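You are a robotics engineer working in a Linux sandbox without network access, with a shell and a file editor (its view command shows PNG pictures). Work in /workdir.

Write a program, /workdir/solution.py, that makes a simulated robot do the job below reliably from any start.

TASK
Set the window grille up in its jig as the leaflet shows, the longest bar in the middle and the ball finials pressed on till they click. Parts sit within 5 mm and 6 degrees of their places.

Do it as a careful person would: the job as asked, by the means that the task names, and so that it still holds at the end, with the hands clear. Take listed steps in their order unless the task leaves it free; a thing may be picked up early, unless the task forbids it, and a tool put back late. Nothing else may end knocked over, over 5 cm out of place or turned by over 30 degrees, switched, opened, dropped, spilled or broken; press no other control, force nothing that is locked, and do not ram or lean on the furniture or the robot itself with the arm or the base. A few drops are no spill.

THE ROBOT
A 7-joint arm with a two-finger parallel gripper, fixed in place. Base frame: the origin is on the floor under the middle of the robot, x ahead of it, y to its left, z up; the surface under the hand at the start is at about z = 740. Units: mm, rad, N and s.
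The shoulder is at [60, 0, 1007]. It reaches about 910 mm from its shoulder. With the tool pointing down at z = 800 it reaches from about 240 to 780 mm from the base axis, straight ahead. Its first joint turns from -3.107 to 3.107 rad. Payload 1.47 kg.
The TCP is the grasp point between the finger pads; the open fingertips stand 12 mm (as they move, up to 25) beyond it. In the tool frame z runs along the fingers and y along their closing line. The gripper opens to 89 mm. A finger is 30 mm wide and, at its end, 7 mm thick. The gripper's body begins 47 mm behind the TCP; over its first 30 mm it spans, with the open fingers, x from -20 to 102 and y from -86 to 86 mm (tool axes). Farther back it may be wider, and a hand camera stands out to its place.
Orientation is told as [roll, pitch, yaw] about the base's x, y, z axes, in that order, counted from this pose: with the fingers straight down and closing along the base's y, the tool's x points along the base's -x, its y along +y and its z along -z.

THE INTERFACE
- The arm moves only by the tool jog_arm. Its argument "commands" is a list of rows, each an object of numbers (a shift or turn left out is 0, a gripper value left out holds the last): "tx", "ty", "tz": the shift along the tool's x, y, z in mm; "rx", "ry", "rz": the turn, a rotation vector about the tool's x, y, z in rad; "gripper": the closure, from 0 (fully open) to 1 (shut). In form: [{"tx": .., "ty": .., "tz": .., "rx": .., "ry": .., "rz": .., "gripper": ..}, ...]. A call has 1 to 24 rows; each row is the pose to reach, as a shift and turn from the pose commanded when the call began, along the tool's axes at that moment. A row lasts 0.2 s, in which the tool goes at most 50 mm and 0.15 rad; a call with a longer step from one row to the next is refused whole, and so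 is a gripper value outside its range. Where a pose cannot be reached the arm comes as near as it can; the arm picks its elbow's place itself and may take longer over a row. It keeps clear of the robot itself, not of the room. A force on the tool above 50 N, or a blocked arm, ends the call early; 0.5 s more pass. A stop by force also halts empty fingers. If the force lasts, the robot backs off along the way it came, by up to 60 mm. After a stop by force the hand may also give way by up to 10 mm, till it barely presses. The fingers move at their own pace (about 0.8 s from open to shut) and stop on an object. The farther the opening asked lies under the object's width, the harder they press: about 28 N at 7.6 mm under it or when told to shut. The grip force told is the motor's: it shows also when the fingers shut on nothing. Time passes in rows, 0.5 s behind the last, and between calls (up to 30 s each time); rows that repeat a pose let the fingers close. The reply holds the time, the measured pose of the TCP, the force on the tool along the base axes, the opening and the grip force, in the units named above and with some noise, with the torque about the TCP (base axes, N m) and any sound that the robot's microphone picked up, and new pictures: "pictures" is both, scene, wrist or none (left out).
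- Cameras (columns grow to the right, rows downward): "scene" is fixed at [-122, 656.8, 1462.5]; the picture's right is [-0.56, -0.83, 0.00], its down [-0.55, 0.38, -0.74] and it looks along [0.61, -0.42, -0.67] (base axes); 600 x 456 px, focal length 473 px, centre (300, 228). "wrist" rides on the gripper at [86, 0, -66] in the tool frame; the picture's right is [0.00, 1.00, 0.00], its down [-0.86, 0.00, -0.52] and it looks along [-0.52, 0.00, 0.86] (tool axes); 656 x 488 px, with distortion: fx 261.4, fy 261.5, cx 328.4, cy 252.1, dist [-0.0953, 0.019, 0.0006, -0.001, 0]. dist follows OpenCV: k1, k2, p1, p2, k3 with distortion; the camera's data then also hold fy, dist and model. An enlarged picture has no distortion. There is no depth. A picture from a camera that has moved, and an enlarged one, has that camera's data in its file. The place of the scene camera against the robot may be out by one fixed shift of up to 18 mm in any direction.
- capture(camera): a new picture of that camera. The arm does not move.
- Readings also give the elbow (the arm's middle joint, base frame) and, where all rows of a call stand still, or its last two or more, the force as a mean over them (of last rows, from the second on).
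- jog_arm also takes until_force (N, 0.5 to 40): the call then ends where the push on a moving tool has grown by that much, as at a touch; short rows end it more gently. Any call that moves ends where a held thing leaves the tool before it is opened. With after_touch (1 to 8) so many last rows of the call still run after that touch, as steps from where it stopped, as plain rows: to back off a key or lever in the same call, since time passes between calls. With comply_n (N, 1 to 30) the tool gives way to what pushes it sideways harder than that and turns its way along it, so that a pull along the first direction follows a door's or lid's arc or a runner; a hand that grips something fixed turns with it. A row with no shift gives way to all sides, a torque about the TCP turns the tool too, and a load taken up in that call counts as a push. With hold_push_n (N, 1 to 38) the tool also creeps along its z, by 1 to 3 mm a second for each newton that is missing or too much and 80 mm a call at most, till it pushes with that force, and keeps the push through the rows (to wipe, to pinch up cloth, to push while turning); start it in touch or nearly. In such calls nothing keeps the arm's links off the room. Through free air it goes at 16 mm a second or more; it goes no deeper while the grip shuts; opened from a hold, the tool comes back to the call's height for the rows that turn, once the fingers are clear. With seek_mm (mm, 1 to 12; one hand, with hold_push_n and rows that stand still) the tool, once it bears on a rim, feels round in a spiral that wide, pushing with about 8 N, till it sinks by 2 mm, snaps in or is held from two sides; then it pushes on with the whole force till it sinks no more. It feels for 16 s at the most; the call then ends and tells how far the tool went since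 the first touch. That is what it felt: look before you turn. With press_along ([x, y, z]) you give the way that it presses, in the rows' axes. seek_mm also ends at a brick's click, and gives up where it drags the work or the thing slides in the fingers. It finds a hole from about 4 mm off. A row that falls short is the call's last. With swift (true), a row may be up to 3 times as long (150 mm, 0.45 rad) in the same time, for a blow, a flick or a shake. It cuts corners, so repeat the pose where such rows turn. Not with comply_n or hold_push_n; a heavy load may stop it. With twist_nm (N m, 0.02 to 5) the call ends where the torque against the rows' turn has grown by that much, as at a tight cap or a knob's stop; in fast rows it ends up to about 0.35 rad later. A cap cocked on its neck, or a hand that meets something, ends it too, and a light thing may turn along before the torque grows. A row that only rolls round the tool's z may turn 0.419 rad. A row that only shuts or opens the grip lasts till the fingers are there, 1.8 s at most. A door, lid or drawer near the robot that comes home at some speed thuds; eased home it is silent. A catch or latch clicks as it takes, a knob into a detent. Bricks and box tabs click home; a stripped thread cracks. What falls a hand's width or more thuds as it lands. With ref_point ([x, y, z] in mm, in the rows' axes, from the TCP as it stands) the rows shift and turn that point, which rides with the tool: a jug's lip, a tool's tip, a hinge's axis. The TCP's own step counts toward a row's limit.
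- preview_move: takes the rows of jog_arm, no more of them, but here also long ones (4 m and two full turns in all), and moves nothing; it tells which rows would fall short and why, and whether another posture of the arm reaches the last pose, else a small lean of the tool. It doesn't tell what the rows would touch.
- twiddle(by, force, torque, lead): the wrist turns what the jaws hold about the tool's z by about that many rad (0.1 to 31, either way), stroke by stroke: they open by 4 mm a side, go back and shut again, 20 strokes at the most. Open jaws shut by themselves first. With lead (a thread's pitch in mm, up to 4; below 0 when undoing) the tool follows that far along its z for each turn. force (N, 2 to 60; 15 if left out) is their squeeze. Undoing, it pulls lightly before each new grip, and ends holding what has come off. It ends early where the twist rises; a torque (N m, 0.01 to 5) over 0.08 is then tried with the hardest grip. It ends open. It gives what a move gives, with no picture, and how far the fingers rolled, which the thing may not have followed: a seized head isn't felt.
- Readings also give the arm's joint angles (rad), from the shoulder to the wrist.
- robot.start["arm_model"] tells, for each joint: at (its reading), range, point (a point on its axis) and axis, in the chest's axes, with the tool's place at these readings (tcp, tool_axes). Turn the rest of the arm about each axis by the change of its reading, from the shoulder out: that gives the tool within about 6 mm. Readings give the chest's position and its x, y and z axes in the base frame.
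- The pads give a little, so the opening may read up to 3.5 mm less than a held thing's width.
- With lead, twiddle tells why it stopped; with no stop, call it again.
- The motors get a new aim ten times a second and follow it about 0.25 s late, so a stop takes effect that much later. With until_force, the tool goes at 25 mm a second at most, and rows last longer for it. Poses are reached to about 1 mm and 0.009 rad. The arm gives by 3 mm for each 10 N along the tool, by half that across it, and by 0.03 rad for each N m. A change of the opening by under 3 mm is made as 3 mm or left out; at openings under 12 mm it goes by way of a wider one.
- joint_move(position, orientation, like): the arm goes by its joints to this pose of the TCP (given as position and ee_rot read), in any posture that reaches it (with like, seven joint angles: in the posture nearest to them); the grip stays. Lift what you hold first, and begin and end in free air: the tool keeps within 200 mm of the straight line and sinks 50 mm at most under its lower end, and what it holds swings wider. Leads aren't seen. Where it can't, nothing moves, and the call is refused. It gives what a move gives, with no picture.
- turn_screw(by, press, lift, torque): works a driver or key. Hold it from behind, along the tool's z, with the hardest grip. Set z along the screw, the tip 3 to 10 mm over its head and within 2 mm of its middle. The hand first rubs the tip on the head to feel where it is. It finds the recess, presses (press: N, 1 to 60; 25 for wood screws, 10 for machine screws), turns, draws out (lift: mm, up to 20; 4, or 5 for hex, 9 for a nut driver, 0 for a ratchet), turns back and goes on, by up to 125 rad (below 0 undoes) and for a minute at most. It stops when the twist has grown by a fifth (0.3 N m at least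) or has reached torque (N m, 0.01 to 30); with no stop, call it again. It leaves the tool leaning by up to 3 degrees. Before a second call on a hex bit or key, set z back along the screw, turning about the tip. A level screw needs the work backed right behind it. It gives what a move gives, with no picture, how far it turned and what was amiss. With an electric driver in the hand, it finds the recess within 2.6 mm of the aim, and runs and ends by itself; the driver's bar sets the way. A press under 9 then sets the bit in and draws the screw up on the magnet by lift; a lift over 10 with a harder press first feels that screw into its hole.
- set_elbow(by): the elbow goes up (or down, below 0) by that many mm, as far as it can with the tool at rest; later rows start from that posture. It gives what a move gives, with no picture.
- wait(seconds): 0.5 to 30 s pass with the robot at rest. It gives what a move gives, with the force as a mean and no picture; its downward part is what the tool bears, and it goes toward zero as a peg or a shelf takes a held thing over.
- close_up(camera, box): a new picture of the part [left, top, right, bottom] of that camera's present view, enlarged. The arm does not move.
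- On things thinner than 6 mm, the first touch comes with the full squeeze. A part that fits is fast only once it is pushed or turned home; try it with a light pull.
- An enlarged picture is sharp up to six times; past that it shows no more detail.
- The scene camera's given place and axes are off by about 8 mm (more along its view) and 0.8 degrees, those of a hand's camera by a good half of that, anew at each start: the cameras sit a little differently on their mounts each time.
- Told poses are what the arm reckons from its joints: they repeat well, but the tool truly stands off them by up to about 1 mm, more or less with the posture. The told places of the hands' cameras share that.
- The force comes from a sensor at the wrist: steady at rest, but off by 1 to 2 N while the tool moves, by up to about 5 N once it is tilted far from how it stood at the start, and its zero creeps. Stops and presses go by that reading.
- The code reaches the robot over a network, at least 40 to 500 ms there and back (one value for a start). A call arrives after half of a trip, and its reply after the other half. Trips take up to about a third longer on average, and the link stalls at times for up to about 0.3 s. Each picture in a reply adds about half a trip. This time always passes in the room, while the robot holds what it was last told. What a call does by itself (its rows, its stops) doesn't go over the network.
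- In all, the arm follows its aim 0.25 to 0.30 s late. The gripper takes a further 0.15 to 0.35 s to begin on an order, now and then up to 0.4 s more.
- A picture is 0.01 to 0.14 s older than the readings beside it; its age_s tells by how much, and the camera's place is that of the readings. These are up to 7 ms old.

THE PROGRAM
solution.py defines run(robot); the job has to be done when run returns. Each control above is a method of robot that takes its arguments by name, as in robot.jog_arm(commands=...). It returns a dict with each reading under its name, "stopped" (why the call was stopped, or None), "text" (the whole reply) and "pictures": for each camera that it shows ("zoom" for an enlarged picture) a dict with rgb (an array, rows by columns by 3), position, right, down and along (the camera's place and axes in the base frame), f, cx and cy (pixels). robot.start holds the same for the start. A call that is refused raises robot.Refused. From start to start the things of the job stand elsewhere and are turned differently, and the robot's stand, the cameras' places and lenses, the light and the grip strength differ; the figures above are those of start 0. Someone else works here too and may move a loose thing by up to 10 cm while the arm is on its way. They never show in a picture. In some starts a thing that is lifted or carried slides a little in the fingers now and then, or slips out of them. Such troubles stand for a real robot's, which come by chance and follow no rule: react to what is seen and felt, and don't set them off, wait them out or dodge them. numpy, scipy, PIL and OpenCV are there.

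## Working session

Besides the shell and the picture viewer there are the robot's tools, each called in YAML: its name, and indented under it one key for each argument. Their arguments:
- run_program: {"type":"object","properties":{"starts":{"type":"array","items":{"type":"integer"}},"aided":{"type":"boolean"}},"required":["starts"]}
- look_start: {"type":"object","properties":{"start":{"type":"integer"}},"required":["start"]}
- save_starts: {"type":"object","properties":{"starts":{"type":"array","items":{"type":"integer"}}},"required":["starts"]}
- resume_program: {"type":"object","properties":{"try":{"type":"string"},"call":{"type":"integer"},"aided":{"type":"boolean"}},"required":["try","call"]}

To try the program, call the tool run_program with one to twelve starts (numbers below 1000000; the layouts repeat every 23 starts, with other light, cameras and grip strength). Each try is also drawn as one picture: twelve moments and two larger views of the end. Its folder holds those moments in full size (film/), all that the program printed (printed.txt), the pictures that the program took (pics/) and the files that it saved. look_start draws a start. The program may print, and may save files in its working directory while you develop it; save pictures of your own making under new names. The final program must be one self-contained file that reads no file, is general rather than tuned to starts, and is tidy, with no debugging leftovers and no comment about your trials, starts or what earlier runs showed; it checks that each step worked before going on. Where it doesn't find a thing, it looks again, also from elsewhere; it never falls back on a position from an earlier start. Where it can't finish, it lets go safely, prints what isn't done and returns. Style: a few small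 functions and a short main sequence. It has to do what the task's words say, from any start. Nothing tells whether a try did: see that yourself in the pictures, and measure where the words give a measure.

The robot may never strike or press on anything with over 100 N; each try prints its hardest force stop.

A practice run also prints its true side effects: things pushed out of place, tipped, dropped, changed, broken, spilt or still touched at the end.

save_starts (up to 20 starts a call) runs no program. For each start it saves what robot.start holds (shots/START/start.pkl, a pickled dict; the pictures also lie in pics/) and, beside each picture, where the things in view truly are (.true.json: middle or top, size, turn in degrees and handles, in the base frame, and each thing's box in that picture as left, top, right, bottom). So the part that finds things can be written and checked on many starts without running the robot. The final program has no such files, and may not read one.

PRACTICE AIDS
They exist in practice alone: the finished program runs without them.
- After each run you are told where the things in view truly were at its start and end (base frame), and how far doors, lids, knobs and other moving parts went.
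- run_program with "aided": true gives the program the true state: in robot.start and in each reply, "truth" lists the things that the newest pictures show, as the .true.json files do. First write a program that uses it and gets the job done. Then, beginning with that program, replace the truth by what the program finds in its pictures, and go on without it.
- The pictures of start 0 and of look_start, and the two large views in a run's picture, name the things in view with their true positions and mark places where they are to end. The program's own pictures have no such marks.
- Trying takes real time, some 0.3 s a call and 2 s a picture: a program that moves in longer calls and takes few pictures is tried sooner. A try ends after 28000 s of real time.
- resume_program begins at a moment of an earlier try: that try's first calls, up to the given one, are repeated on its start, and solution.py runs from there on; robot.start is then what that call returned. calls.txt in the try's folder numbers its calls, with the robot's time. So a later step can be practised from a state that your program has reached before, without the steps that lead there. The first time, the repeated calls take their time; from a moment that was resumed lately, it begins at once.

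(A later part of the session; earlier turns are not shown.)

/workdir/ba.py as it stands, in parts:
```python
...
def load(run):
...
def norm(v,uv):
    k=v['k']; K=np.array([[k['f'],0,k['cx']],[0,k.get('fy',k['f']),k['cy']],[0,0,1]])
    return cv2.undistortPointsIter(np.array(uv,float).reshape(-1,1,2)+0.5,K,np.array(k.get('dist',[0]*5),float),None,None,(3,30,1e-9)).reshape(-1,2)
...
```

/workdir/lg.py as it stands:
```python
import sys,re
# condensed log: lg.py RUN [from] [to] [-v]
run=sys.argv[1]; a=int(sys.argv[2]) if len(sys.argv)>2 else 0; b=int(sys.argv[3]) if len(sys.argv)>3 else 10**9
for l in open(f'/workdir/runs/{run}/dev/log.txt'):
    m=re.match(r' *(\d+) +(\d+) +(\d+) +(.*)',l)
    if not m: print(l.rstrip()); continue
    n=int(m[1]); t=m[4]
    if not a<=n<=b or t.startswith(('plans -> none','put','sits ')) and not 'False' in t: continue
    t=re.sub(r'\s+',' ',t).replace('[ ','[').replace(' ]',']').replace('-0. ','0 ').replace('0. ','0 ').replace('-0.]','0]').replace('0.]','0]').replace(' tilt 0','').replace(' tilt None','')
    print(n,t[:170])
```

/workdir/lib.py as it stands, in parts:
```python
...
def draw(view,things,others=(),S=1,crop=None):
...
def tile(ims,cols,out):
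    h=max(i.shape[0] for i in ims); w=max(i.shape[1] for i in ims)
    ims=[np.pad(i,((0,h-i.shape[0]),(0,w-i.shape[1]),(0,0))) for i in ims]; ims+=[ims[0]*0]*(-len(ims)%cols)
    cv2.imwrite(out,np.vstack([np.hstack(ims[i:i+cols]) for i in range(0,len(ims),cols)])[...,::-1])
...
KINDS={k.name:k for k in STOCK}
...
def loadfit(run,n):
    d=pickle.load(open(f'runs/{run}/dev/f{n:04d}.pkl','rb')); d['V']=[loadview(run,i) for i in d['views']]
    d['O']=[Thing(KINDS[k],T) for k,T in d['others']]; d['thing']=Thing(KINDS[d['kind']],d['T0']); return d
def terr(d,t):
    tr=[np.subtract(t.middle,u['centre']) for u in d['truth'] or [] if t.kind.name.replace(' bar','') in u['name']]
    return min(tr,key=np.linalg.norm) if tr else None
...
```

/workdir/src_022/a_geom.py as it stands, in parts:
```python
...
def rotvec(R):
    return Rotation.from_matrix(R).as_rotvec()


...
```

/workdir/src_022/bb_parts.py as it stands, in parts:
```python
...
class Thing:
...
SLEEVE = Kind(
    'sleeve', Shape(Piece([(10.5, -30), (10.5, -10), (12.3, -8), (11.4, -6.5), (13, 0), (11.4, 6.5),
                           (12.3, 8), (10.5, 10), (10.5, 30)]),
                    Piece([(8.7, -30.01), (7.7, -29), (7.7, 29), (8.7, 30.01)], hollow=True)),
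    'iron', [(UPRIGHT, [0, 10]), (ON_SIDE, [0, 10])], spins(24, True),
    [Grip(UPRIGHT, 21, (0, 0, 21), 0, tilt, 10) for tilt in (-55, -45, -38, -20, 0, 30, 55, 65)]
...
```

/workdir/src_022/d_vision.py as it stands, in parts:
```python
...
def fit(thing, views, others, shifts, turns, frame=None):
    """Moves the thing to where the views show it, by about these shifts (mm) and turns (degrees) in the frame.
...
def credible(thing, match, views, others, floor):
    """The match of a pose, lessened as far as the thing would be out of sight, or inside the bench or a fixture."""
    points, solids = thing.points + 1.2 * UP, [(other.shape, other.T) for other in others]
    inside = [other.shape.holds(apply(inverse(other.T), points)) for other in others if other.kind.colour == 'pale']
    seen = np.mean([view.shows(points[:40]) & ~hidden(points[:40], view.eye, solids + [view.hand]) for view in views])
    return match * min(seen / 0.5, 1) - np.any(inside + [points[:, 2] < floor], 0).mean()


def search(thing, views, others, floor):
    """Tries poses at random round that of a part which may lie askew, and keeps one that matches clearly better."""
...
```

run_program:
  starts: [0,1,7,8,9]
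  aided: true

```text
start 0: the program ran to its end; ended at 2288 s after 1233 calls; force stops 1, the hardest at 50 N; side effects: none; picture: runs/022_start0/film.png
truly, at the start (base frame, mm): punched rail middle [764.0, 9.0, 766.0], turned -46.0 degrees; punched rail middle [802.0, 47.0, 766.0], turned -46.0 degrees; punched rail middle [841.0, 92.0, 766.0], turned -45.0 degrees; short square bar middle [443.0, 484.0, 844.0], turned -45.0 degrees; medium square bar middle [341.0, 586.0, 857.0], turned -45.0 degrees; long square bar middle [307.0, 619.0, 869.0], turned -45.0 degrees; medium square bar middle [375.0, 552.0, 857.0], turned -45.0 degrees; short square bar middle [409.0, 518.0, 844.0], turned -45.0 degrees; knuckled sleeve middle [472.0, 512.0, 770.0], turned 99.0 degrees; knuckled sleeve middle [594.0, 313.0, 770.0], turned 32.0 degrees; knuckled sleeve middle [477.0, 143.0, 770.0], turned -172.0 degrees; scroll ring middle [237.0, 559.0, 763.0], turned -65.0 degrees; scroll ring middle [334.0, 338.0, 763.0], turned 146.0 degrees; scroll ring middle [551.0, 523.0, 763.0], turned 19.0 degrees; scroll ring middle [257.0, 254.0, 763.0], turned 78.0 degrees; ball finial middle [388.0, 139.0, 750.0], turned 171.0 degrees
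truly, at the end (base frame, mm): punched rail middle [538.0, 255.0, 856.0], turned 135.0 degrees; punched rail middle [538.0, 255.0, 910.0], turned 135.0 degrees; punched rail middle [538.0, 255.0, 788.0], turned 135.0 degrees; short square bar middle [620.0, 173.0, 845.0], turned -135.0 degrees; medium square bar middle [497.0, 296.0, 857.0], turned -135.0 degrees; long square bar middle [538.0, 255.0, 870.0], turned -45.0 degrees; medium square bar middle [579.0, 214.0, 857.0], turned -135.0 degrees; short square bar middle [456.0, 337.0, 845.0], turned -135.0 degrees; knuckled sleeve middle [455.0, 337.0, 822.0], turned 29.0 degrees; knuckled sleeve middle [538.0, 255.0, 822.0], turned 152.0 degrees; knuckled sleeve middle [619.0, 173.0, 822.0], turned 170.0 degrees; scroll ring middle [600.0, 193.0, 883.0], turned 134.0 degrees; scroll ring middle [477.0, 316.0, 883.0], turned -46.0 degrees; scroll ring middle [517.0, 276.0, 883.0], turned 135.0 degrees; scroll ring middle [559.0, 234.0, 883.0], turned -44.0 degrees; ball finial middle [620.0, 173.0, 941.0], turned -94.0 degrees

start 1: the program ran to its end; ended at 2488 s after 1380 calls; force stops 0; side effects: none; picture: runs/022_start1/film.png
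truly, at the start (base frame, mm): punched rail middle [622.0, 156.0, 766.0], turned -45.0 degrees; punched rail middle [661.0, 195.0, 766.0], turned -45.0 degrees; punched rail middle [700.0, 233.0, 766.0], turned -45.0 degrees; short square bar middle [301.0, 625.0, 844.0], turned -45.0 degrees; medium square bar middle [199.0, 727.0, 857.0], turned -45.0 degrees; long square bar middle [165.0, 761.0, 869.0], turned -45.0 degrees; medium square bar middle [233.0, 693.0, 857.0], turned -45.0 degrees; short square bar middle [267.0, 659.0, 844.0], turned -45.0 degrees; knuckled sleeve middle [41.0, 470.0, 770.0], turned -49.0 degrees; knuckled sleeve middle [175.0, 555.0, 770.0], turned -141.0 degrees; knuckled sleeve middle [262.0, 550.0, 770.0], turned 62.0 degrees; scroll ring middle [230.0, 470.0, 763.0], turned 103.0 degrees; scroll ring middle [368.0, 498.0, 763.0], turned -58.0 degrees; scroll ring middle [241.0, 792.0, 748.0], turned -30.0 degrees; scroll ring middle [450.0, 487.0, 763.0], turned -156.0 degrees; ball finial middle [449.0, 395.0, 763.0], turned -66.0 degrees
truly, at the end (base frame, mm): punched rail middle [396.0, 396.0, 788.0], turned 135.0 degrees; punched rail middle [663.0, 196.0, 766.0], turned -47.0 degrees; punched rail middle [396.0, 396.0, 856.0], turned -45.0 degrees; short square bar middle [478.0, 314.0, 844.0], turned -135.0 degrees; medium square bar middle [355.0, 437.0, 857.0], turned -135.0 degrees; medium square bar middle [437.0, 355.0, 857.0], turned 45.0 degrees; knuckled sleeve middle [477.0, 315.0, 822.0], turned -167.0 degrees; knuckled sleeve middle [314.0, 478.0, 822.0], turned -155.0 degrees; knuckled sleeve middle [397.0, 397.0, 822.0], turned 152.0 degrees; scroll ring middle [458.0, 335.0, 883.0], turned 135.0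 degrees; scroll ring middle [547.0, 273.0, 754.0], turned -113.0 degrees; scroll ring middle [417.0, 377.0, 883.0], turned 134.0 degrees; ball finial middle [353.0, 249.0, 750.0], turned -120.0 degrees; ball finial middle [440.0, 115.0, 750.0], turned -65.0 degrees; ball finial middle [464.0, 71.0, 750.0], turned -69.0 degrees; ball finial middle [614.0, 99.0, 750.0], turned -77.0 degrees
Trying again: a move was cut short.
Trying again: a move was cut short.
Trying again: the hand was stopped on its way.
Trying again: the hand was stopped on its way.
Trying again: a part cannot be taken hold of.
Trying again: a part cannot be taken hold of.
Trying again: a part cannot be taken hold of.
Trying again: a part cannot be taken hold of.
Trying again: a part cannot be taken hold of.
Trying again: a part cannot be taken hold of.
Trying again: a part cannot be taken hold of.
Trying again: a part cannot be taken hold of.
Stopped, as a ring could not be set in its place. Not mounted: 5 x finial, 1 x rail, 1 x ring.

start 7: the program ran to its end; ended at 2510 s after 1238 calls; force stops 0; side effects: none; picture: runs/022_start7/film.png
truly, at the start (base frame, mm): punched rail middle [658.0, 120.0, 766.0], turned -45.0 degrees; punched rail middle [705.0, 166.0, 766.0], turned -48.0 degrees; punched rail middle [739.0, 207.0, 766.0], turned -45.0 degrees; short square bar middle [336.0, 590.0, 844.0], turned -45.0 degrees; medium square bar middle [235.0, 692.0, 857.0], turned -45.0 degrees; long square bar middle [201.0, 726.0, 869.0], turned -45.0 degrees; medium square bar middle [269.0, 658.0, 857.0], turned -45.0 degrees; short square bar middle [303.0, 624.0, 844.0], turned -45.0 degrees; knuckled sleeve middle [144.0, 392.0, 770.0], turned 93.0 degrees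; knuckled sleeve middle [192.0, 510.0, 770.0], turned -121.0 degrees; knuckled sleeve middle [308.0, 238.0, 770.0], turned -120.0 degrees; scroll ring middle [24.0, 526.0, 763.0], turned -30.0 degrees; scroll ring middle [71.0, 684.0, 763.0], turned 6.0 degrees; scroll ring middle [276.0, 502.0, 763.0], turned -147.0 degrees; scroll ring middle [375.0, 206.0, 763.0], turned 57.0 degrees; ball finial middle [231.0, 260.0, 750.0], turned -107.0 degrees
truly, at the end (base frame, mm): punched rail middle [432.0, 361.0, 788.0], turned -45.0 degrees; punched rail middle [432.0, 361.0, 856.0], turned -45.0 degrees; punched rail middle [432.0, 361.0, 910.0], turned -45.0 degrees; short square bar middle [513.0, 279.0, 845.0], turned -135.0 degrees; medium square bar middle [390.0, 402.0, 857.0], turned 45.0 degrees; long square bar middle [431.0, 361.0, 870.0], turned -45.0 degrees; medium square bar middle [472.0, 320.0, 857.0], turned 45.0 degrees; short square bar middle [349.0, 443.0, 844.0], turned -135.0 degrees; knuckled sleeve middle [514.0, 279.0, 822.0], turned -42.0 degrees; knuckled sleeve middle [432.0, 361.0, 822.0], turned 8.0 degrees; knuckled sleeve middle [350.0, 443.0, 822.0], turned -95.0 degrees; scroll ring middle [453.0, 341.0, 883.0], turned 135.0 degrees; scroll ring middle [411.0, 382.0, 883.0], turned 135.0 degrees; scroll ring middle [370.0, 422.0, 883.0], turned -44.0 degrees; scroll ring middle [494.0, 300.0, 883.0], turned -45.0 degrees; ball finial middle [473.0, 320.0, 966.0], turned -30.0 degrees

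start 8: the program ran to its end; ended at 2345 s after 1491 calls; force stops 0; side effects: none; picture: runs/022_start8/film.png
truly, at the start (base frame, mm): punched rail middle [658.0, 120.0, 766.0], turned -45.0 degrees; punched rail middle [703.0, 165.0, 766.0], turned -45.0 degrees; punched rail middle [737.0, 201.0, 766.0], turned -46.0 degrees; short square bar middle [336.0, 590.0, 844.0], turned -45.0 degrees; medium square bar middle [235.0, 692.0, 857.0], turned -45.0 degrees; long square bar middle [201.0, 726.0, 869.0], turned -45.0 degrees; medium square bar middle [269.0, 658.0, 857.0], turned -45.0 degrees; short square bar middle [303.0, 624.0, 844.0], turned -45.0 degrees; knuckled sleeve middle [131.0, 658.0, 770.0], turned -122.0 degrees; knuckled sleeve middle [142.0, 731.0, 770.0], turned -117.0 degrees; knuckled sleeve middle [40.0, 451.0, 770.0], turned 90.0 degrees; scroll ring middle [290.0, 542.0, 763.0], turned -130.0 degrees; scroll ring middle [286.0, 477.0, 763.0], turned -124.0 degrees; scroll ring middle [203.0, 566.0, 763.0], turned 48.0 degrees; scroll ring middle [379.0, 675.0, 763.0], turned 37.0 degrees; ball finial middle [648.0, 378.0, 750.0], turned -152.0 degrees
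truly, at the end (base frame, mm): punched rail middle [431.0, 361.0, 788.0], turned 135.0 degrees; punched rail middle [431.0, 361.0, 856.0], turned 135.0 degrees; punched rail middle [431.0, 362.0, 910.0], turned -45.0 degrees; short square bar middle [513.0, 279.0, 844.0], turned -135.0 degrees; medium square bar middle [390.0, 402.0, 857.0], turned 45.0 degrees; long square bar middle [431.0, 361.0, 869.0], turned -45.0 degrees; medium square bar middle [472.0, 320.0, 857.0], turned 45.0 degrees; short square bar middle [349.0, 443.0, 845.0], turned -135.0 degrees; knuckled sleeve middle [432.0, 361.0, 822.0], turned -55.0 degrees; knuckled sleeve middle [349.0, 443.0, 822.0], turned 159.0 degrees; knuckled sleeve middle [514.0, 279.0, 822.0], turned -30.0 degrees; scroll ring middle [411.0, 383.0, 883.0], turned -44.0 degrees; scroll ring middle [371.0, 423.0, 883.0], turned -45.0 degrees; scroll ring middle [493.0, 300.0, 883.0], turned -44.0 degrees; scroll ring middle [452.0, 341.0, 883.0], turned -45.0 degrees; ball finial middle [472.0, 320.0, 966.0], turned 133.0 degrees
Trying again: the hand was stopped on its way.
Trying again: the hand was stopped on its way.
Trying again: the hand was stopped on its way.
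Trying again: the hand was stopped on its way.

start 9: the program ran to its end; ended at 2372 s after 1460 calls; force stops 0; side effects: none; picture: runs/022_start9/film.png
truly, at the start (base frame, mm): punched rail middle [500.0, -330.0, 766.0], turned -90.0 degrees; punched rail middle [565.0, -329.0, 766.0], turned -91.0 degrees; punched rail middle [610.0, -330.0, 766.0], turned -90.0 degrees; short square bar middle [605.0, 229.0, 844.0], turned -90.0 degrees; medium square bar middle [605.0, 373.0, 857.0], turned -90.0 degrees; long square bar middle [605.0, 421.0, 869.0], turned -90.0 degrees; medium square bar middle [605.0, 325.0, 857.0], turned -90.0 degrees; short square bar middle [605.0, 277.0, 844.0], turned -90.0 degrees; knuckled sleeve middle [590.0, 484.0, 770.0], turned -173.0 degrees; knuckled sleeve middle [312.0, 261.0, 770.0], turned 63.0 degrees; knuckled sleeve middle [568.0, 353.0, 770.0], turned 41.0 degrees; scroll ring middle [497.0, 247.0, 763.0], turned -29.0 degrees; scroll ring middle [441.0, 69.0, 763.0], turned 123.0 degrees; scroll ring middle [322.0, 45.0, 763.0], turned 101.0 degrees; scroll ring middle [697.0, 139.0, 763.0], turned -22.0 degrees; ball finial middle [396.0, -120.0, 750.0], turned -87.0 degrees
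truly, at the end (base frame, mm): punched rail middle [510.0, 0.0, 788.0], turned 90.0 degrees; medium square bar middle [510.0, 58.0, 857.0], turned -180.0 degrees; long square bar middle [510.0, 0.0, 869.0], turned -90.0 degrees; medium square bar middle [510.0, -58.0, 857.0], turned -180.0 degrees; short square bar middle [510.0, 116.0, 844.0], turned -180.0 degrees; knuckled sleeve middle [590.0, 484.0, 770.0], turned -173.0 degrees; knuckled sleeve middle [568.0, 353.0, 770.0], turned 41.0 degrees; scroll ring middle [497.0, 247.0, 763.0], turned -29.0 degrees; scroll ring middle [441.0, 69.0, 763.0], turned 123.0 degrees; scroll ring middle [322.0, 45.0, 763.0], turned 101.0 degrees; ball finial middle [396.0, -120.0, 750.0], turned -87.0 degrees; ball finial middle [291.0, -136.0, 750.0], turned -107.0 degrees; ball finial middle [351.0, -426.0, 750.0], turned -158.0 degrees
```

```bash
cd /workdir && python an.py 022 | cut -c1-3500
```

```text
## 022_start0
308 reject fit#120 sleeve m=0.41 d=[-0. 0.  REAL | 308 survey | 417 find_urgent -> [('rail', '[-330. -100. 25.]')] | 432 REFUSED joint_move it found no way there; nothing moved | 755 rail ~ jog_arm row 1: F passed its limi z 787.9 F [-1.1, -0.7, 1.6] op 21.8 | 1116 finial hold#258 m=60/62/62 d=[0.2 0.6 0.6] r=[-4.7 0.1 -0.1] op=21.5  | 1232 end 543 MB t=2288 cpu=279
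## 022_start1
346 find_urgent -> [('finial', '[-32.8 -39. 22.5]'), ('ring', '[92.6 -52.3 22.5]')] | 381 find_urgent -> [('finial', '[-33.4 -38.9 22.]'), ('ring', '[92.1 -52.1 22.]')] | 395 finial ~ joint_move the held thing left the z 834.7 F [0.0, 0.3, -0.4] op 0.0 | 395 TROUBLE in put a move was cut short | 399 survey | 459 find_urgent -> [('ring', '[92.1 -52.1 22.]')] | 474 ring hold#154 m=49/78/78 d=[2.4 -0.1 4.7] r=[0.1 3.3 -0.4] op=16.1 e=[0.2 0.6 0. | 1001 ring ~ joint_move the held thing left the z 907.0 F [1.6, 4.5, 5.5] op 35.3 | 1001 TROUBLE in put a move was cut short | 1005 survey | 1076 ring ~ jog_arm row 6: the held thing le heard: thud z 929.0 F [-0.4, 0.2, 0.3] op 7.3 | 1076 TROUBLE in put the hand was stopped on its way | 1080 survey | 1163 ring ~ jog_arm None out of reach, approached as far as the arm can: row 3 (row 3 z 79 | 1166 ring ~ jog_arm None out of reach, approached as far as the arm can: row 1 (row 1 z 79 | 1166 TROUBLE in put the hand was stopped on its way | 1171 ring ~ joint_move None heard: thud z 939.7 F [-0.8, 0.3, 0.6] op 39.2 | 1172 ring ~ joint_move the held thing left the z 940.0 F [-0.6, 0.2, 0.4] op 0.0 | 1172 TROUBLE in put a move was cut short | 1175 survey | 1245 survey | 1314 survey | 1380 TROUBLE in install a ring could not be set in its place | 1380 end 639 MB t=2488 cpu=401
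## 022_start7
355 reject fit#130 bar rack m=0.26 d=[-0. 0 | 355 survey | 412 find_urgent -> [('finial', '[-162.2 -196.7 9.7]')] | 442 find_urgent -> [('finial', '[-162.4 -197.1 9.2]')] | 1057 finial hold#262 m=49/59/60 d=[-1.7 0.3 3.1] r=[-1.4 3.5 -0.3] op=22.3  | 1076 finial press -> False | 1080 finial hold#265 m=22/24/46/48/45/47/45/55/55/47/58 d=[-6. 0.4 -10.1] r=[4.4 -21. - | 1087 seek  | 1088 finial ~ jog_arm row 4: it sank and bears z 952.0 F [0.9, -1.8, 1.8] op 21.6 | 1215 finial hold#286 m=51/53/58 d=[-2.7 0. 5.6] r=[-0.5 4.1 0.3] op=22.1  | 1222 seek  | 1223 finial ~ jog_arm row 4: it sank and bears z 1008.5 F [1.2, -2.4, 0.1] op 22.1 | 1238 end 529 MB t=2509 cpu=273
## 022_start8
364 find_urgent -> [('finial', '[-146.9 -165.5 10.8]')] | 399 find_urgent -> [('finial', '[-146.4 -166. 10.4]')] | 413 finial hold#139 m=65/61/62 d=[0.8 0. 0.1] r=[5. -0.1 11.1] op=22.1 e=[-0.3 0. 0.7] | 418 finial ~ jog_arm row 5: the held thing le z 829.4 F [-0.1, 0.9, -1.0] op 0.0 | 418 TROUBLE in put the hand was stopped on its way | 422 survey | 711 REFUSED joint_move it found no way there; nothing moved | 943 ring ~ jog_arm row 6: the held thing le heard: thud z 967.0 F [-0.1, 1.2, -0.3] op 0. | 943 TROUBLE in put the hand was stopped on its way | 947 survey | 1069 ring hold#248 m=50/78/77 d=[2.6 -0.2 2.7] r=[0.2 3.7 0.] op=15.8 e=[-0.7 -0. 0.6 | 1139 finial ~ jog_arm row 3: the held thing le z 837.4 F [0.1, 0.6, 0.4] op 0.0 | 1139 TROUBLE in take the hand was stopped on its way | 1143 survey | 1303 finial ~ jog_arm row 3: the held thing le z 837.7 F [-0.4, 0.3, 0.4] op 0.0 | 1303 TROUBLE in take the hand was stopped on its way | 1307 survey | 1463 finial hold#316 m=63/66/66 d=[-0.9 1.1 1.3] r=[1.9 -2.2 -12.3] op=22.1  | 1490 end 558 MB t=2345 cpu=330
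## 022_start9
308 reject fit#120 sleeve m=0.36 d=[0. -0.  REAL | 308 survey | 373 reject fit#122 sleeve m=0.35 d=[-0. 0.  REAL | 373 survey | 438 reject fit#124 sleeve m=0.35 d=[-0. 0.  REAL | 438 survey | 509 reject fit#126 sleeve m=0.35 d=[0.2 -0. REAL | 509 survey | 580 reject fit#128 sleeve m=0.35 d=[0. -0.  REAL | 662 rail hold#141 m=57/66/65 d=[-0.6 0.7 3.1] r=[-0. 0.1 0.1] op=21.9 e=[-0.1 -1.8 0 | 678 survey | 743 reject fit#147 sleeve m=0.36 d=[0. -0.  REAL | 743 survey | 805 reject fit#149 sleeve m=0.21 d=[0.2 1.2 | 805 survey | 867 reject fit#151 sleeve m=0.22 d=[0.1 0.  | 867 survey | 938 reject fit#153 sleeve m=0.36 d=[-0. 0.  REAL | 1108 survey | 1170 reject fit#190 sleeve m=0.20 d=[0.3 2.  | 1170 survey | 1232 reject fit#192 sleeve m=0.19 d=[0.2 0.8 | 1232 survey | 1300 reject fit#194 sleeve m=0.27 d=[-0.2 -0 REAL | 1300 survey | 1361 reject fit#196 sleeve m=0.19 d=[0.1 -0. | 1398 survey | 1460 reject fit#205 sleeve m=0.15 d=[0. -0.  | 1460 STOP survey | 1460 end 557 MB t=2372 cpu=317
```

```bash
cd /workdir && python lg.py 022_start9 300 380; python lg.py 022_start0 300 310; python lg.py 022_start0 735 770; python sheet.py 022_start9 1300 120 122 126; cat sheet.py; cat lib.py
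```

```text
308 search moved sleeve [0.3 0.6 0.9] [1.3 1.1 11.1]
308 fit#120 sleeve m=0.36 d=[0 0 0] r=[0 0 0] e=[-0.1 -0.9 0.6]
308 examine -> False
308 survey 
360 best -> sleeve 0.60/0.36 [567. 351. 771.] sleeve 0.32/0.17 [569. 338. 783.]
360 examine sleeve [351.4 -58. 30.5]
373 search moved sleeve [0.1 0.4 2.7] [-0.6 -0.4 20.5]
373 fit#122 sleeve m=0.35 d=[0 0 0] r=[0 0 0] e=[-0.1 -1.1 0.5]
373 examine -> False
373 survey 
308 fit#120 sleeve m=0.41 d=[0 0 0] r=[0 0 0] e=[-0.2 0.8 -1.4]
308 examine -> False
308 survey 
740 fit#194 sleeve m=0.55 d=[-0.3 -0.5 -0.1] r=[-0.4 0.2 0] e=[-0.8 0.5 -0.1]
740 fit#195 sleeve m=0.52 d=[-0.3 -0.6 0] r=[0 0 0] e=[-0.9 0.3 0.1]
740 install ==== rail [-0.5 -0.6 115.]
740 plans -> 191 best 15.0 held [-30 0 21.5]
740 take rail [-303.6 12.8 47.3] yaw -1
751 fit#196 rail m=0.68 d=[0.7 0.3 -0.1] r=[-0.2 -0.1 -0.1] e=[0.2 0.8 -0.2]
755 ~ jog_arm row 1: F passed its limi z 787.9 F [-1.1, -0.7, 1.6] op 21.8
759 hold#197 m=70/71/71 d=[0.1 -1.9 -0.6] r=[0.1 -0.2 0.2] op=21.8 e=[0.1 0.7 -0.6] tilt 1
759 take -> op 21.8 held [-30.5 0.3 21.6]
766 hold#198 m=67/67/68 d=[-0.5 0 0.1] r=[0 0.2 0] op=21.8 e=[-0.8 0.4 -0.5] tilt 1
769 hold#199 m=64/64/63 d=[-0.2 0.1 0] r=[0 0 0.1] op=21.8 e=[-0.9 0.3 -0.5] tilt 1
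import cv2,sys,numpy as np
run=sys.argv[1]; ims=[]
W=int(sys.argv[2])
for n in sys.argv[3:]:
    im=cv2.imread(f'/workdir/runs/{run}/dev/f{int(n):04d}.jpg')
    k=round(im.shape[1]/im.shape[0]/1.344)
    for p in np.array_split(im,k,1):
        p=cv2.resize(p,(W,int(W/1.344)),interpolation=cv2.INTER_AREA); cv2.putText(p,n,(4,16),0,0.55,(0,255,255),1); ims.append(p)
cols=max(1,1320//W); ims+=[ims[0]*0]*(-len(ims)%cols)
cv2.imwrite('/workdir/v/sheet.png',np.vstack([np.hstack(ims[i:i+cols]) for i in range(0,len(ims),cols)]))
import pickle,time,sys,glob
for f in ('a_geom','b_shapes','bb_parts','c_arm','d_vision','e_spot','f_plan','g_work','h_main'):
    try: src=open(f'/workdir/src/{f}.py').read()
    except FileNotFoundError: continue
    exec(compile(src,f,'exec'))
np.set_printoptions(suppress=True,precision=2,linewidth=170)
def draw(view,things,others=(),S=1,crop=None):
    im=cv2.resize(np.clip(view.rgb,0,255).astype('u1'),None,fx=S,fy=S,interpolation=cv2.INTER_CUBIC)
    allp=[]
    for t in things:
        P,_=outline(t,view,[o for o in others if o is not t])
        if not len(P): continue
        for p in (view.project(P)+.5)*S-.5: cv2.circle(im,(int(round(p[0]*16)),int(round(p[1]*16))),12,(0,255,0),-1,cv2.LINE_AA,4); allp.append(p)
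    if crop and allp:
        c=(np.min(allp,0)+np.max(allp,0))/2; im=cv2.getRectSubPix(im,crop,(float(int(c[0]))+.5,float(int(c[1]))+.5))
    return im
def tile(ims,cols,out):
    h=max(i.shape[0] for i in ims); w=max(i.shape[1] for i in ims)
    ims=[np.pad(i,((0,h-i.shape[0]),(0,w-i.shape[1]),(0,0))) for i in ims]; ims+=[ims[0]*0]*(-len(ims)%cols)
    cv2.imwrite(out,np.vstack([np.hstack(ims[i:i+cols]) for i in range(0,len(ims),cols)])[...,::-1])
def oldlog(run,mount):
    st,log=pickle.load(open(f'runs/{run}/log.pkl','rb')); V={}; L=st
    for i,(tag,r) in enumerate(log):
        if 'position' in r: L=r
        T=pose(Rotation.from_euler('xyz',L['ee_rot']).as_matrix()@np.diag([-1.,1,-1]),L['position'])
        for c,k in r['pictures'].items():
            if k['rgb'].shape[1]==656: V[i]=View(k,T,L['opening'],mount); V[i].truth=r.get('truth')
    return st,V
KINDS={k.name:k for k in STOCK}
def restore(st,b):
    class R: pass
    r=R(); r.start=st; f=Fitter(r); B=f.bench=Bench.__new__(Bench); B.mistakes=[]
    B.wood,B.mount,B.height,B.top=b['wood'],b['mount'],b['height'],b['top'].astype('f4')
    for n in ('fixtures','loose','mounted'):
        setattr(B,n,[Thing(KINDS[k],T) for k,T,_ in b[n]])
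    return f
def loadview(run,i):
    p,tool,op,mount=pickle.load(open(f'runs/{run}/dev/v{i:04d}.pkl','rb')); return View(dict(p,rgb=cv2.imdecode(p['rgb'],1)),tool,op,mount)
def loadfit(run,n):
    d=pickle.load(open(f'runs/{run}/dev/f{n:04d}.pkl','rb')); d['V']=[loadview(run,i) for i in d['views']]
    d['O']=[Thing(KINDS[k],T) for k,T in d['others']]; d['thing']=Thing(KINDS[d['kind']],d['T0']); return d
def terr(d,t):
    tr=[np.subtract(t.middle,u['centre']) for u in d['truth'] or [] if t.kind.name.replace(' bar','') in u['name']]
    return min(tr,key=np.linalg.norm) if tr else None
def dry(run,n):
    """Fitter with a robot that only pretends to move"""
    st=pickle.load(open(f'runs/{run}/dev/start.pkl','rb')); b=pickle.load(open(f'runs/{run}/dev/s{n:04d}.pkl','rb')); f=restore(st,b); a=f.arm
    for nm in ('fixtures','loose','mounted'):
        for t,(_,_,e) in zip(getattr(f.bench,nm),b[nm]): t.examined=e
    def setq(q): a.q=q; a.at=a.aim=a.kin.forward(q[None])[0][0]
    def jog(T,*x,**k):
        q=a.q
        for s in np.linspace(0,1,6)[1:]:
            w=inverse(a.at)@T; q,ok=a.kin.follow((a.at@pose(matrix(rotvec(w[:3,:3])*s),w[:3,3]*s))[None],q[None]); q=q[0]
        setq(q)
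        if not ok[0]: print('jog short')
        return True
    a.jog=jog; a.swing=setq; a.set_fingers=lambda w:setattr(a,'opening',w); a.pause=lambda *x:None; a.view=lambda *x:None; setq(b['q']); a.setq=setq
    return f
```

View /workdir/v/sheet.png

```text
read_image /workdir/v/sheet.png failed: ret.returncode=1, ret.stderr=b'convert: the picture is 1300x5802 pixels; each side may be at most 4096\n'
```

```bash
cd /workdir && python sheet.py 022_start9 440 120 122 126
```

```text
(no output)
```

View /workdir/v/sheet.png

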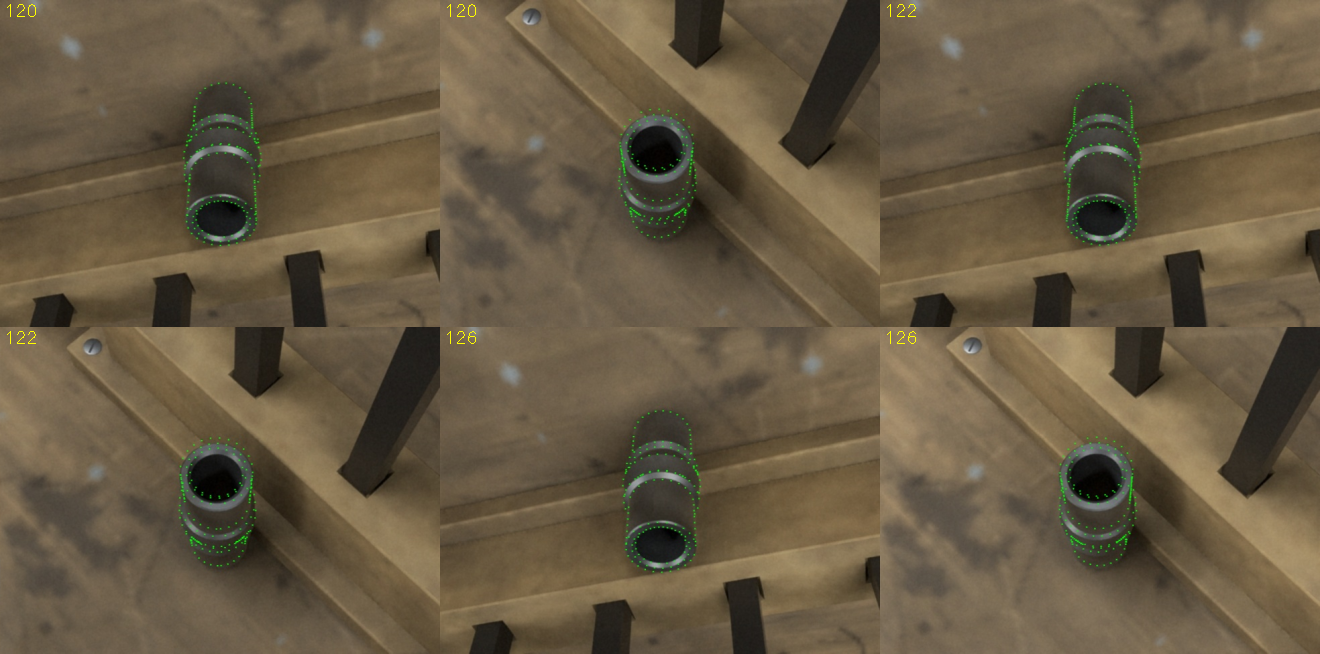

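```bash
cd /workdir && export OMP_NUM_THREADS=1 && cat > t34.py <<'E'
from lib import *
for run,n in (('022_start9',120),('022_start0',120)):
    d=loadfit(run,n); 
    print(run,d['m'],d['T'][:3,3], np.degrees(np.arccos(abs(d['T'][2,2]))))
    b=pickle.load(open(sorted(glob.glob(f'runs/{run}/dev/s0*.pkl'))[0],'rb')); print('mount',b['mount'][:3,3],np.degrees(rotvec(b['mount'][:3,:3])),b['height'])
    ims=[]
    for v in d['V']:
        t=Thing(SLEEVE,d['T']); m=fit(t,[v],d['O'],(1.5,1.5,1.5),(1,1,1)); print(' eye',v.eye,'dist',np.linalg.norm(v.eye-t.place),'m',m,t.place-d['T'][:3,3],terr(d,t),'cred',credible(t,m,[v],d['O'],b['height']))
        ims.append(draw(v,[t],d['O'],2,(400,560)))
    t=Thing(SLEEVE,d['T']); print(credible(t,d['m'],d['V'],d['O'],b['height']), t.foot)
    tile(ims,2,f'v/a{run[-1]}.png')
cv2.imwrite('v/a.png',np.hstack([cv2.imread('v/a9.png'),cv2.imread('v/a0.png')]))
E
python t34.py; grep -h "fit#.* sleeve\|fit#.*ring m\|fit#.*finial" runs/022_start9/dev/log.txt | head -24 | cut -c17-140
```

```text
022_start9 0.35661286966287603 [567.92 352.14 770.56] 0.6929527030349845
mount [ 2.55 -1.96 -0.84] [-0.36  0.35 -0.38] 740.9906859606303
 eye [449.47 386.47 926.66] dist 200.00660361617872 m 0.4581180372110659 [ 0.67 -0.23 -0.8 ] [ 0.6  -1.1  -0.24] cred 0.4031180372110659
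 eye [518.41 297.7  955.38] dist 200.06039594448433 m 0.4301303516132505 [-0.39 -0.89 -1.58] [-0.47 -1.76 -1.02] cred 0.33513035161325044
0.35661286966287603 [567.92 352.14 740.44]
022_start0 0.41180583406008714 [471.78 512.78 768.58] 0.41616426595783207
mount [-4.36 -2.13 -5.21] [0.49 0.21 0.39] 740.2548825077554
 eye [394.68 487.51 956.87] dist 204.2815104564889 m 0.45264536647652964 [-0.15  0.14  0.78] [-0.37  0.92 -0.65] cred 0.45264536647652964
 eye [486.47 439.87 958.67] dist 204.03365042099196 m 0.4925798252769104 [-0.03 -0.23  0.02] [-0.25  0.55 -1.41] cred 0.41091315861024375
0.3301391673934205 [471.78 512.78 738.51]
   fit#48 finial m=0.53 d=[-0.  0.  0.] r=[0.1 0.2 0. ] e=[-0.4 -0.2  1.6] tilt 84
   fit#61 finial m=0.46 d=[ 0.  -0.  -0.1] r=[-0.1  0.1 -0. ] 
   fit#74 finial m=0.52 d=[-0.  0.  0.] r=[-0.   0.1  0. ] 
   fit#87 finial m=0.54 d=[-0.  0.  0.] r=[0.2 0.  0. ] 
   fit#100 finial m=0.54 d=[0. 0. 0.] r=[ 0.1 -0.  -0.1] 
   fit#108 ring m=0.51 d=[ 0. -0.  0.] r=[-0.  0. -0.] e=[ 0.  -0.6  1.4] tilt 0
   fit#110 ring m=0.58 d=[ 0. -0.  0.] r=[-0.  0. -0.] e=[-0.1 -0.8  1.6] tilt 0
   fit#112 ring m=0.53 d=[ 0. -0. -0.] r=[ 0. -0. -0.] e=[ 0.  -0.7 -1.4] tilt 0
   fit#114 ring m=0.53 d=[ 0. -0.  0.] r=[ 0. -0. -0.] e=[-0.4 -0.6  1.9] tilt 0
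   fit#116 sleeve m=0.47 d=[ 0.  0. -0.] r=[ 0.1 -0.  -0. ] e=[ 0.1 -0.3  1.2] tilt 0
   fit#118 sleeve m=0.39 d=[-0.  0.  0.] r=[-0.1 -0.   0. ] e=[ 0.4 -0.6  1.1] tilt 0
   fit#120 sleeve m=0.36 d=[ 0. -0. -0.] r=[-0. -0.  0.] e=[-0.1 -0.9  0.6] tilt 0
   fit#122 sleeve m=0.35 d=[-0.  0.  0.] r=[ 0.  0. -0.] e=[-0.1 -1.1  0.5] tilt 0
   fit#124 sleeve m=0.35 d=[-0.  0. -0.] r=[ 0.1  0.1 -0. ] e=[ 0.2 -1.1  0.5] tilt 0
   fit#126 sleeve m=0.35 d=[ 0.2 -0.1 -0.1] r=[-0.2 -0.2  0. ] e=[ 0.1 -1.1  0.6] tilt 0
   fit#128 sleeve m=0.35 d=[ 0. -0.  0.] r=[-0. -0.  0.] e=[ 0.  -1.1  0.8] tilt 0
   fit#147 sleeve m=0.36 d=[ 0. -0. -0.] r=[-0. -0.  0.] e=[-0.2 -1.1  0.8] tilt 0
   fit#149 sleeve m=0.21 d=[0.2 1.2 0.4] r=[-0.  -1.6 -1.2] 
   fit#151 sleeve m=0.22 d=[ 0.1  0.  -0.2] r=[-0.3 -0.   0.1] 
   fit#153 sleeve m=0.36 d=[-0.  0.  0.] r=[-0.  0.  0.] e=[-0.1 -1.1  0.7] tilt 0
    fit#190 sleeve m=0.20 d=[0.3 2.  0. ] r=[-0.1 -2.2 -0.3] 
    fit#192 sleeve m=0.19 d=[0.2 0.8 0.1] r=[-0.  -2.  -3.8] 
    fit#194 sleeve m=0.27 d=[-0.2 -0.1  0.4] r=[0.1 0.1 0.2] e=[ 1.1 -2.4 13.8] tilt 0
    fit#196 sleeve m=0.19 d=[ 0.1 -0.1  0.1] r=[ 0.1  0.  -0.2] 
```

View /workdir/v/a.png

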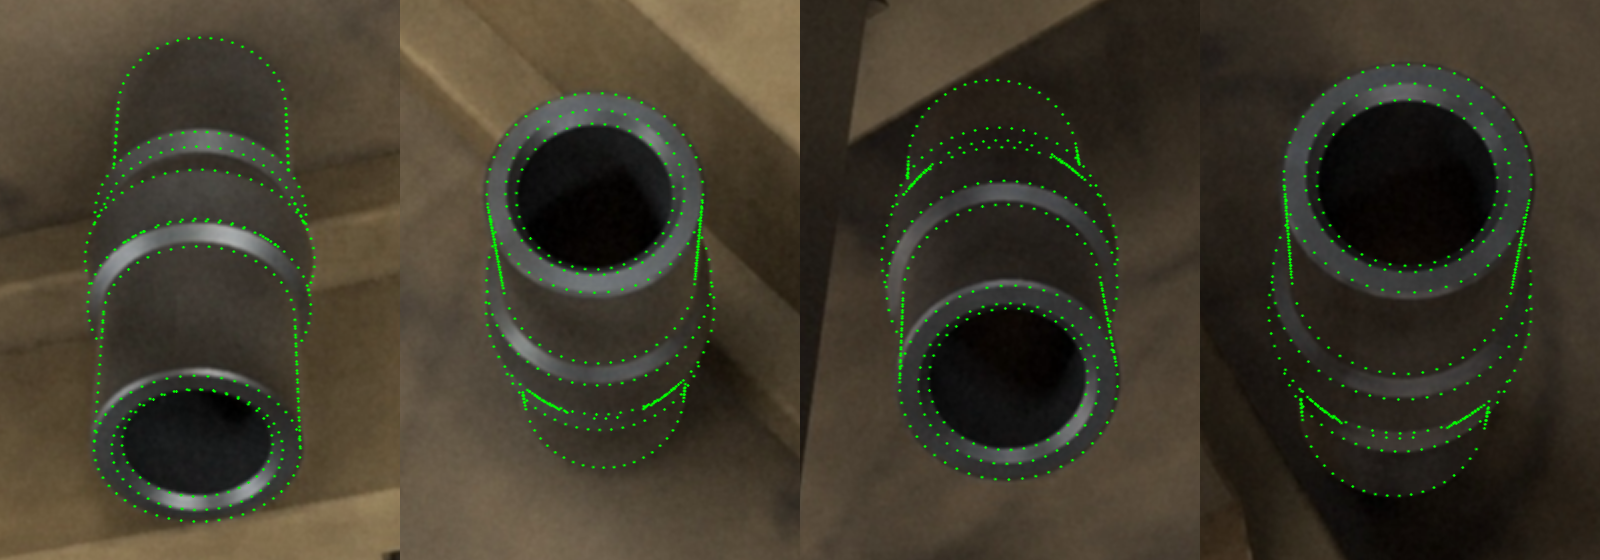

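```bash
cd /workdir && export OMP_NUM_THREADS=1 && cat > t35.py <<'E'
from lib import *
import re,collections
out=[]
for run in sorted(glob.glob('runs/02[12]*'))+sorted(glob.glob('runs/019*')):
    run=run[5:]; last=None; b=pickle.load(open(sorted(glob.glob(f'runs/{run}/dev/s0*.pkl'))[0],'rb'))
    for l in open(f'runs/{run}/dev/log.txt'):
        m=re.search(r'fit#(\d+)',l)
        if m: last=int(m[1])
        if 'examine ->' in l:
            d=loadfit(run,last); k=KINDS[d['kind']]
            if not k.grips: out.append((run,last,k.name,'True' in l,None,d['m'],0,0)); continue
            t=Thing(k,d['T']); e=terr(d,t); e=None if e is None else np.linalg.norm(e)
            ms=[]
            if d['m']<0.5:
              for v in d['V']:
                g=Thing(k,d['T']); ms.append(fit(g,[v],d['O'],(0.8,0.8,0.8),(0.1,0.1,0.1)))
            out.append((run,last,k.name,'True' in l,e,d['m'],np.mean(ms) if ms else 1,credible(t,d['m'],d['V'],d['O'],b['height'])))
pickle.dump(out,open('v/ex.pkl','wb'))
for o in out:
    if not o[3] or o[5]<0.42: print(o[0][2:],o[1],o[2],o[3],None if o[4] is None else round(o[4],1),*[round(x,2) for x in o[5:]])
M=collections.defaultdict(list)
for o in out:
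    if o[3]: M[o[2]].append(o[5])
for k in M: print(k,len(M[k]),np.percentile(M[k],[0,5,50]))
E
time python t35.py
```

```text
1_start2 130 bar rack True None 0.37 0 0
1_start3 124 rail rack True None 0.33 0 0
1_start3 130 bar rack True None 0.34 0 0
1_start4 30 short bar False 582.0 0.29 0.28 0.29
1_start4 63 finial True 1.0 0.41 0.36 0.41
1_start4 124 jig True None 0.41 0 0
1_start4 132 bar rack True None 0.32 0 0
1_start4 149 short bar True 584.8 0.39 0.36 0.19
1_start4 193 sleeve False 208.5 0.0 0.0 0.0
1_start4 245 ring False 304.1 0.2 0.2 0.07
1_start4 251 ring False 342.1 0.04 0.02 0.02
1_start4 253 ring False 415.2 0.03 0.02 0.03
1_start4 255 ring False 378.4 0.0 0.0 0.0
1_start4 257 ring False 394.5 0.1 0.07 0.07
1_start4 259 ring False 349.6 0.04 0.02 0.02
1_start4 261 ring False 396.9 0.0 0.0 0.0
1_start4 298 short bar False 218.8 0.33 0.32 0.12
1_start4 300 short bar False 214.9 0.26 0.32 0.08
1_start4 393 rail False 419.1 0.2 0.26 0.2
1_start5 122 jig True None 0.4 0 0
1_start5 124 rail rack True None 0.33 0 0
1_start5 126 ring cradle True None 0.37 0 0
1_start5 130 bar rack True None 0.39 0 0
1_start7 130 bar rack True None 0.31 0 0
1_start7 194 sleeve False 359.4 0.16 0.14 0.05
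1_start7 198 sleeve True 0.9 0.41 0.41 0.41
1_start7 264 short bar False 564.1 0.38 0.38 0.28
1_start7 266 short bar False 554.7 0.36 0.34 0.34
1_start7 268 short bar True 571.0 0.42 0.39 0.32
1_start7 275 short bar True 95.7 0.41 0.37 0.24
2_start0 74 finial True 336.3 0.41 0.49 0.41
2_start0 87 finial True 116.3 0.41 0.48 0.41
2_start0 116 sleeve True 0.9 0.39 0.47 0.39
2_start0 118 sleeve True 1.4 0.41 0.46 0.41
2_start0 120 sleeve False 1.6 0.41 0.47 0.33
2_start0 122 sleeve True 0.8 0.39 0.46 0.39
2_start0 126 rail rack True None 0.4 0 0
2_start1 130 bar rack True None 0.35 0 0
2_start7 130 bar rack False None 0.26 0 0
2_start7 132 bar rack True None 0.32 0 0
2_start9 118 sleeve True 1.3 0.39 0.47 0.39
2_start9 120 sleeve False 1.0 0.36 0.43 0.36
2_start9 122 sleeve False 1.2 0.35 0.43 0.35
2_start9 124 sleeve False 1.2 0.35 0.43 0.35
2_start9 126 sleeve False 1.2 0.35 0.44 0.35
2_start9 128 sleeve False 1.4 0.35 0.43 0.35
2_start9 138 bar rack True None 0.36 0 0
2_start9 147 sleeve False 1.4 0.36 0.43 0.36
2_start9 149 sleeve False 565.1 0.21 0.2 0.19
2_start9 151 sleeve False 592.9 0.22 0.21 0.19
2_start9 153 sleeve False 1.3 0.36 0.43 0.36
2_start9 190 sleeve False 565.3 0.2 0.21 0.19
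2_start9 192 sleeve False 564.7 0.19 0.19 0.19
2_start9 194 sleeve False 14.1 0.27 0.29 0.27
2_start9 196 sleeve False 26.5 0.19 0.16 0.19
2_start9 205 sleeve False 29.9 0.15 0.14 0.15
9_start0 61 finial True 336.5 0.42 0.52 0.42
9_start0 124 rail rack True None 0.4 0 0
9_start0 130 bar rack True None 0.4 0 0
9_start0 236 rail False 58.6 0.23 0.23 0.23
9_start0 238 rail False 7.0 0.28 0.26 0.25
9_start0 240 rail False 25.8 0.28 0.26 0.13
9_start0 242 rail False 7.1 0.28 0.28 0.28
9_start0 244 rail False 13.1 0.28 0.26 0.25
9_start0 246 rail False 11.3 0.28 0.27 0.24
9_start0 248 rail False 14.3 0.29 0.29 0.29
9_start1 130 bar rack True None 0.32 0 0
9_start3 124 rail rack True None 0.4 0 0
9_start3 130 bar rack True None 0.34 0 0
9_start5 48 finial True 0.3 0.4 0.4 0.4
9_start5 100 finial True 360.3 0.41 0.52 0.4
9_start5 122 jig True None 0.41 0 0
9_start5 124 rail rack True None 0.36 0 0
9_start5 126 ring cradle True None 0.38 0 0
9_start5 130 bar rack True None 0.38 0 0
9_start6 130 bar rack True None 0.4 0 0
long bar 19 [0.53 0.61 0.72]
medium bar 46 [0.43 0.5  0.7 ]
short bar 42 [0.39 0.43 0.67]
finial 101 [0.4  0.42 0.51]
rail 86 [0.48 0.49 0.56]
ring 90 [0.47 0.49 0.58]
sleeve 53 [0.39 0.4  0.45]
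jig 15 [0.4  0.41 0.46]
rail rack 15 [0.33 0.33 0.47]
ring cradle 15 [0.37 0.38 0.5 ]
peg board 15 [0.47 0.49 0.55]
bar rack 15 [0.31 0.31 0.36]
real	0m26.970s
user	0m25.652s
sys	0m0.745s
```

```bash
cd /workdir && python lg.py 022_start1 985 1260 | grep -v "best ->" | head -70; grep -n "^755\|^754\|^753\|^756" runs/022_start0/calls.txt | cut -c1-300; ls runs/022_start0
```

```text
985 fit#247 ring m=0.70 d=[0 0 0] r=[0 0 0] e=[0 -0.7 -1.6] tilt 90
985 examine -> True
985 plans -> 382 best 0.7 held [0 0 34.5]
985 plans -> 96 best 1.1 held [-10.8 0 17.]
985 take ring [-515.3 153.6 25.5] yaw -155 tilt 60
992 fit#248 ring m=0.70 d=[0.2 -0.3 -0.1] r=[0 0.1 0] e=[0.2 -1. -1.7] tilt 90
1000 hold#249 m=73/74/72 d=[0 -0.1 0.2] r=[0 0.1 0] op=45.8 e=[0.1 -0.9 -1.4] tilt 90
1000 take -> op 45.8 held [-11.7 0.5 16.7]
1001 ~ joint_move the held thing left the z 907.0 F [1.6, 4.5, 5.5] op 35.3
1001 TROUBLE in put a move was cut short
1001 recover 
1005 survey 
1049 examine ring [-480 94. 7.1]
1061 fit#251 ring m=0.69 d=[0 0 0] r=[0 0 0] e=[-0.3 -0.1 -1.3] tilt 90
1061 examine -> True
1061 plans -> 382 best 0.8 held [0 0 34.5]
1061 plans -> 87 best 1.4 held [-10.8 0 17.]
1061 take ring [-474.8 102.5 25.3] yaw -119 tilt 60
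1067 fit#252 ring m=0.76 d=[0 -0.1 0.1] r=[0 0.1 0] e=[-0.3 -0.2 -1.3] tilt 90
1075 hold#253 m=70/69/68 d=[0 0.6 0.1] r=[0 -0.1 0.1] op=45.8 e=[0 -0.6 -0.7] tilt 90
1075 take -> op 45.8 held [-10.4 0.8 17.6]
1076 ~ jog_arm row 6: the held thing le heard: thud z 929.0 F [-0.4, 0.2, 0.3] op 7.3
1076 TROUBLE in put the hand was stopped on its way
1076 recover 
1080 survey 
1129 examine ring [-474.1 99.1 7.6]
1139 fit#255 ring m=0.68 d=[0 0 0] r=[0 0 0] e=[0.1 -0.6 -1.1] tilt 90
1139 examine -> True
1139 plans -> 382 best 0.8 held [0 0 34.5]
1139 plans -> 34 best 1.7 held [-10.8 0 17.]
1139 take ring [-479.1 106.8 25.4] yaw -53 tilt 60
1147 fit#256 ring m=0.68 d=[0.1 0.2 -0.1] r=[-0.5 -0.1 -0.1] e=[0.2 -0.4 -1.2] tilt 90
1155 hold#257 m=66/65/66 d=[0 0 0.1] r=[0 0.3 0] op=46.5 e=[0.3 -0.5 -1.] tilt 90
1155 take -> op 46.5 held [-11.2 0.2 16.5]
1162 hold#258 m=62/65/65 d=[0.5 -0.3 0.7] r=[0 -0.3 0] op=46.5 e=[0.8 0.9 -1.1] tilt 95
1163 ~ jog_arm None out of reach, approached as far as the arm can: row 3 (row 3 z 792.5 F [-0.2, 0.5, -0.8] op 46.5
1165 hold#259 m=67/67/67 d=[-0.1 0 -0.1] r=[0 -0.1 0] op=46.5 e=[0.9 0.5 -1.] tilt 95
1166 ~ jog_arm None out of reach, approached as far as the arm can: row 1 (row 1 z 791.3 F [-0.2, 0.3, -0.6] op 46.5
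1166 TROUBLE in put the hand was stopped on its way
1166 recover 
1171 ~ joint_move None heard: thud z 939.7 F [-0.8, 0.3, 0.6] op 39.2
1172 ~ joint_move the held thing left the z 940.0 F [-0.6, 0.2, 0.4] op 0.0
1172 TROUBLE in put a move was cut short
1175 survey 
1224 examine ring [-196.5 -19.6 16.3]
1236 fit#261 ring m=0.62 d=[0 -0.3 0.9] r=[5.3 4.9 -0.4] e=[-0.2 -0.2 -1.1] tilt 104
1236 examine -> True
1236 recover 
1239 recover 
1242 recover 
1245 survey 
753:753 1472.3 s jog_arm
754:754 1476.1 s jog_arm
755:755 1478.3 s jog_arm
756:756 1479.7 s jog_arm
calls.txt
dev
film
film.png
pics
printed.txt
solution.py
```

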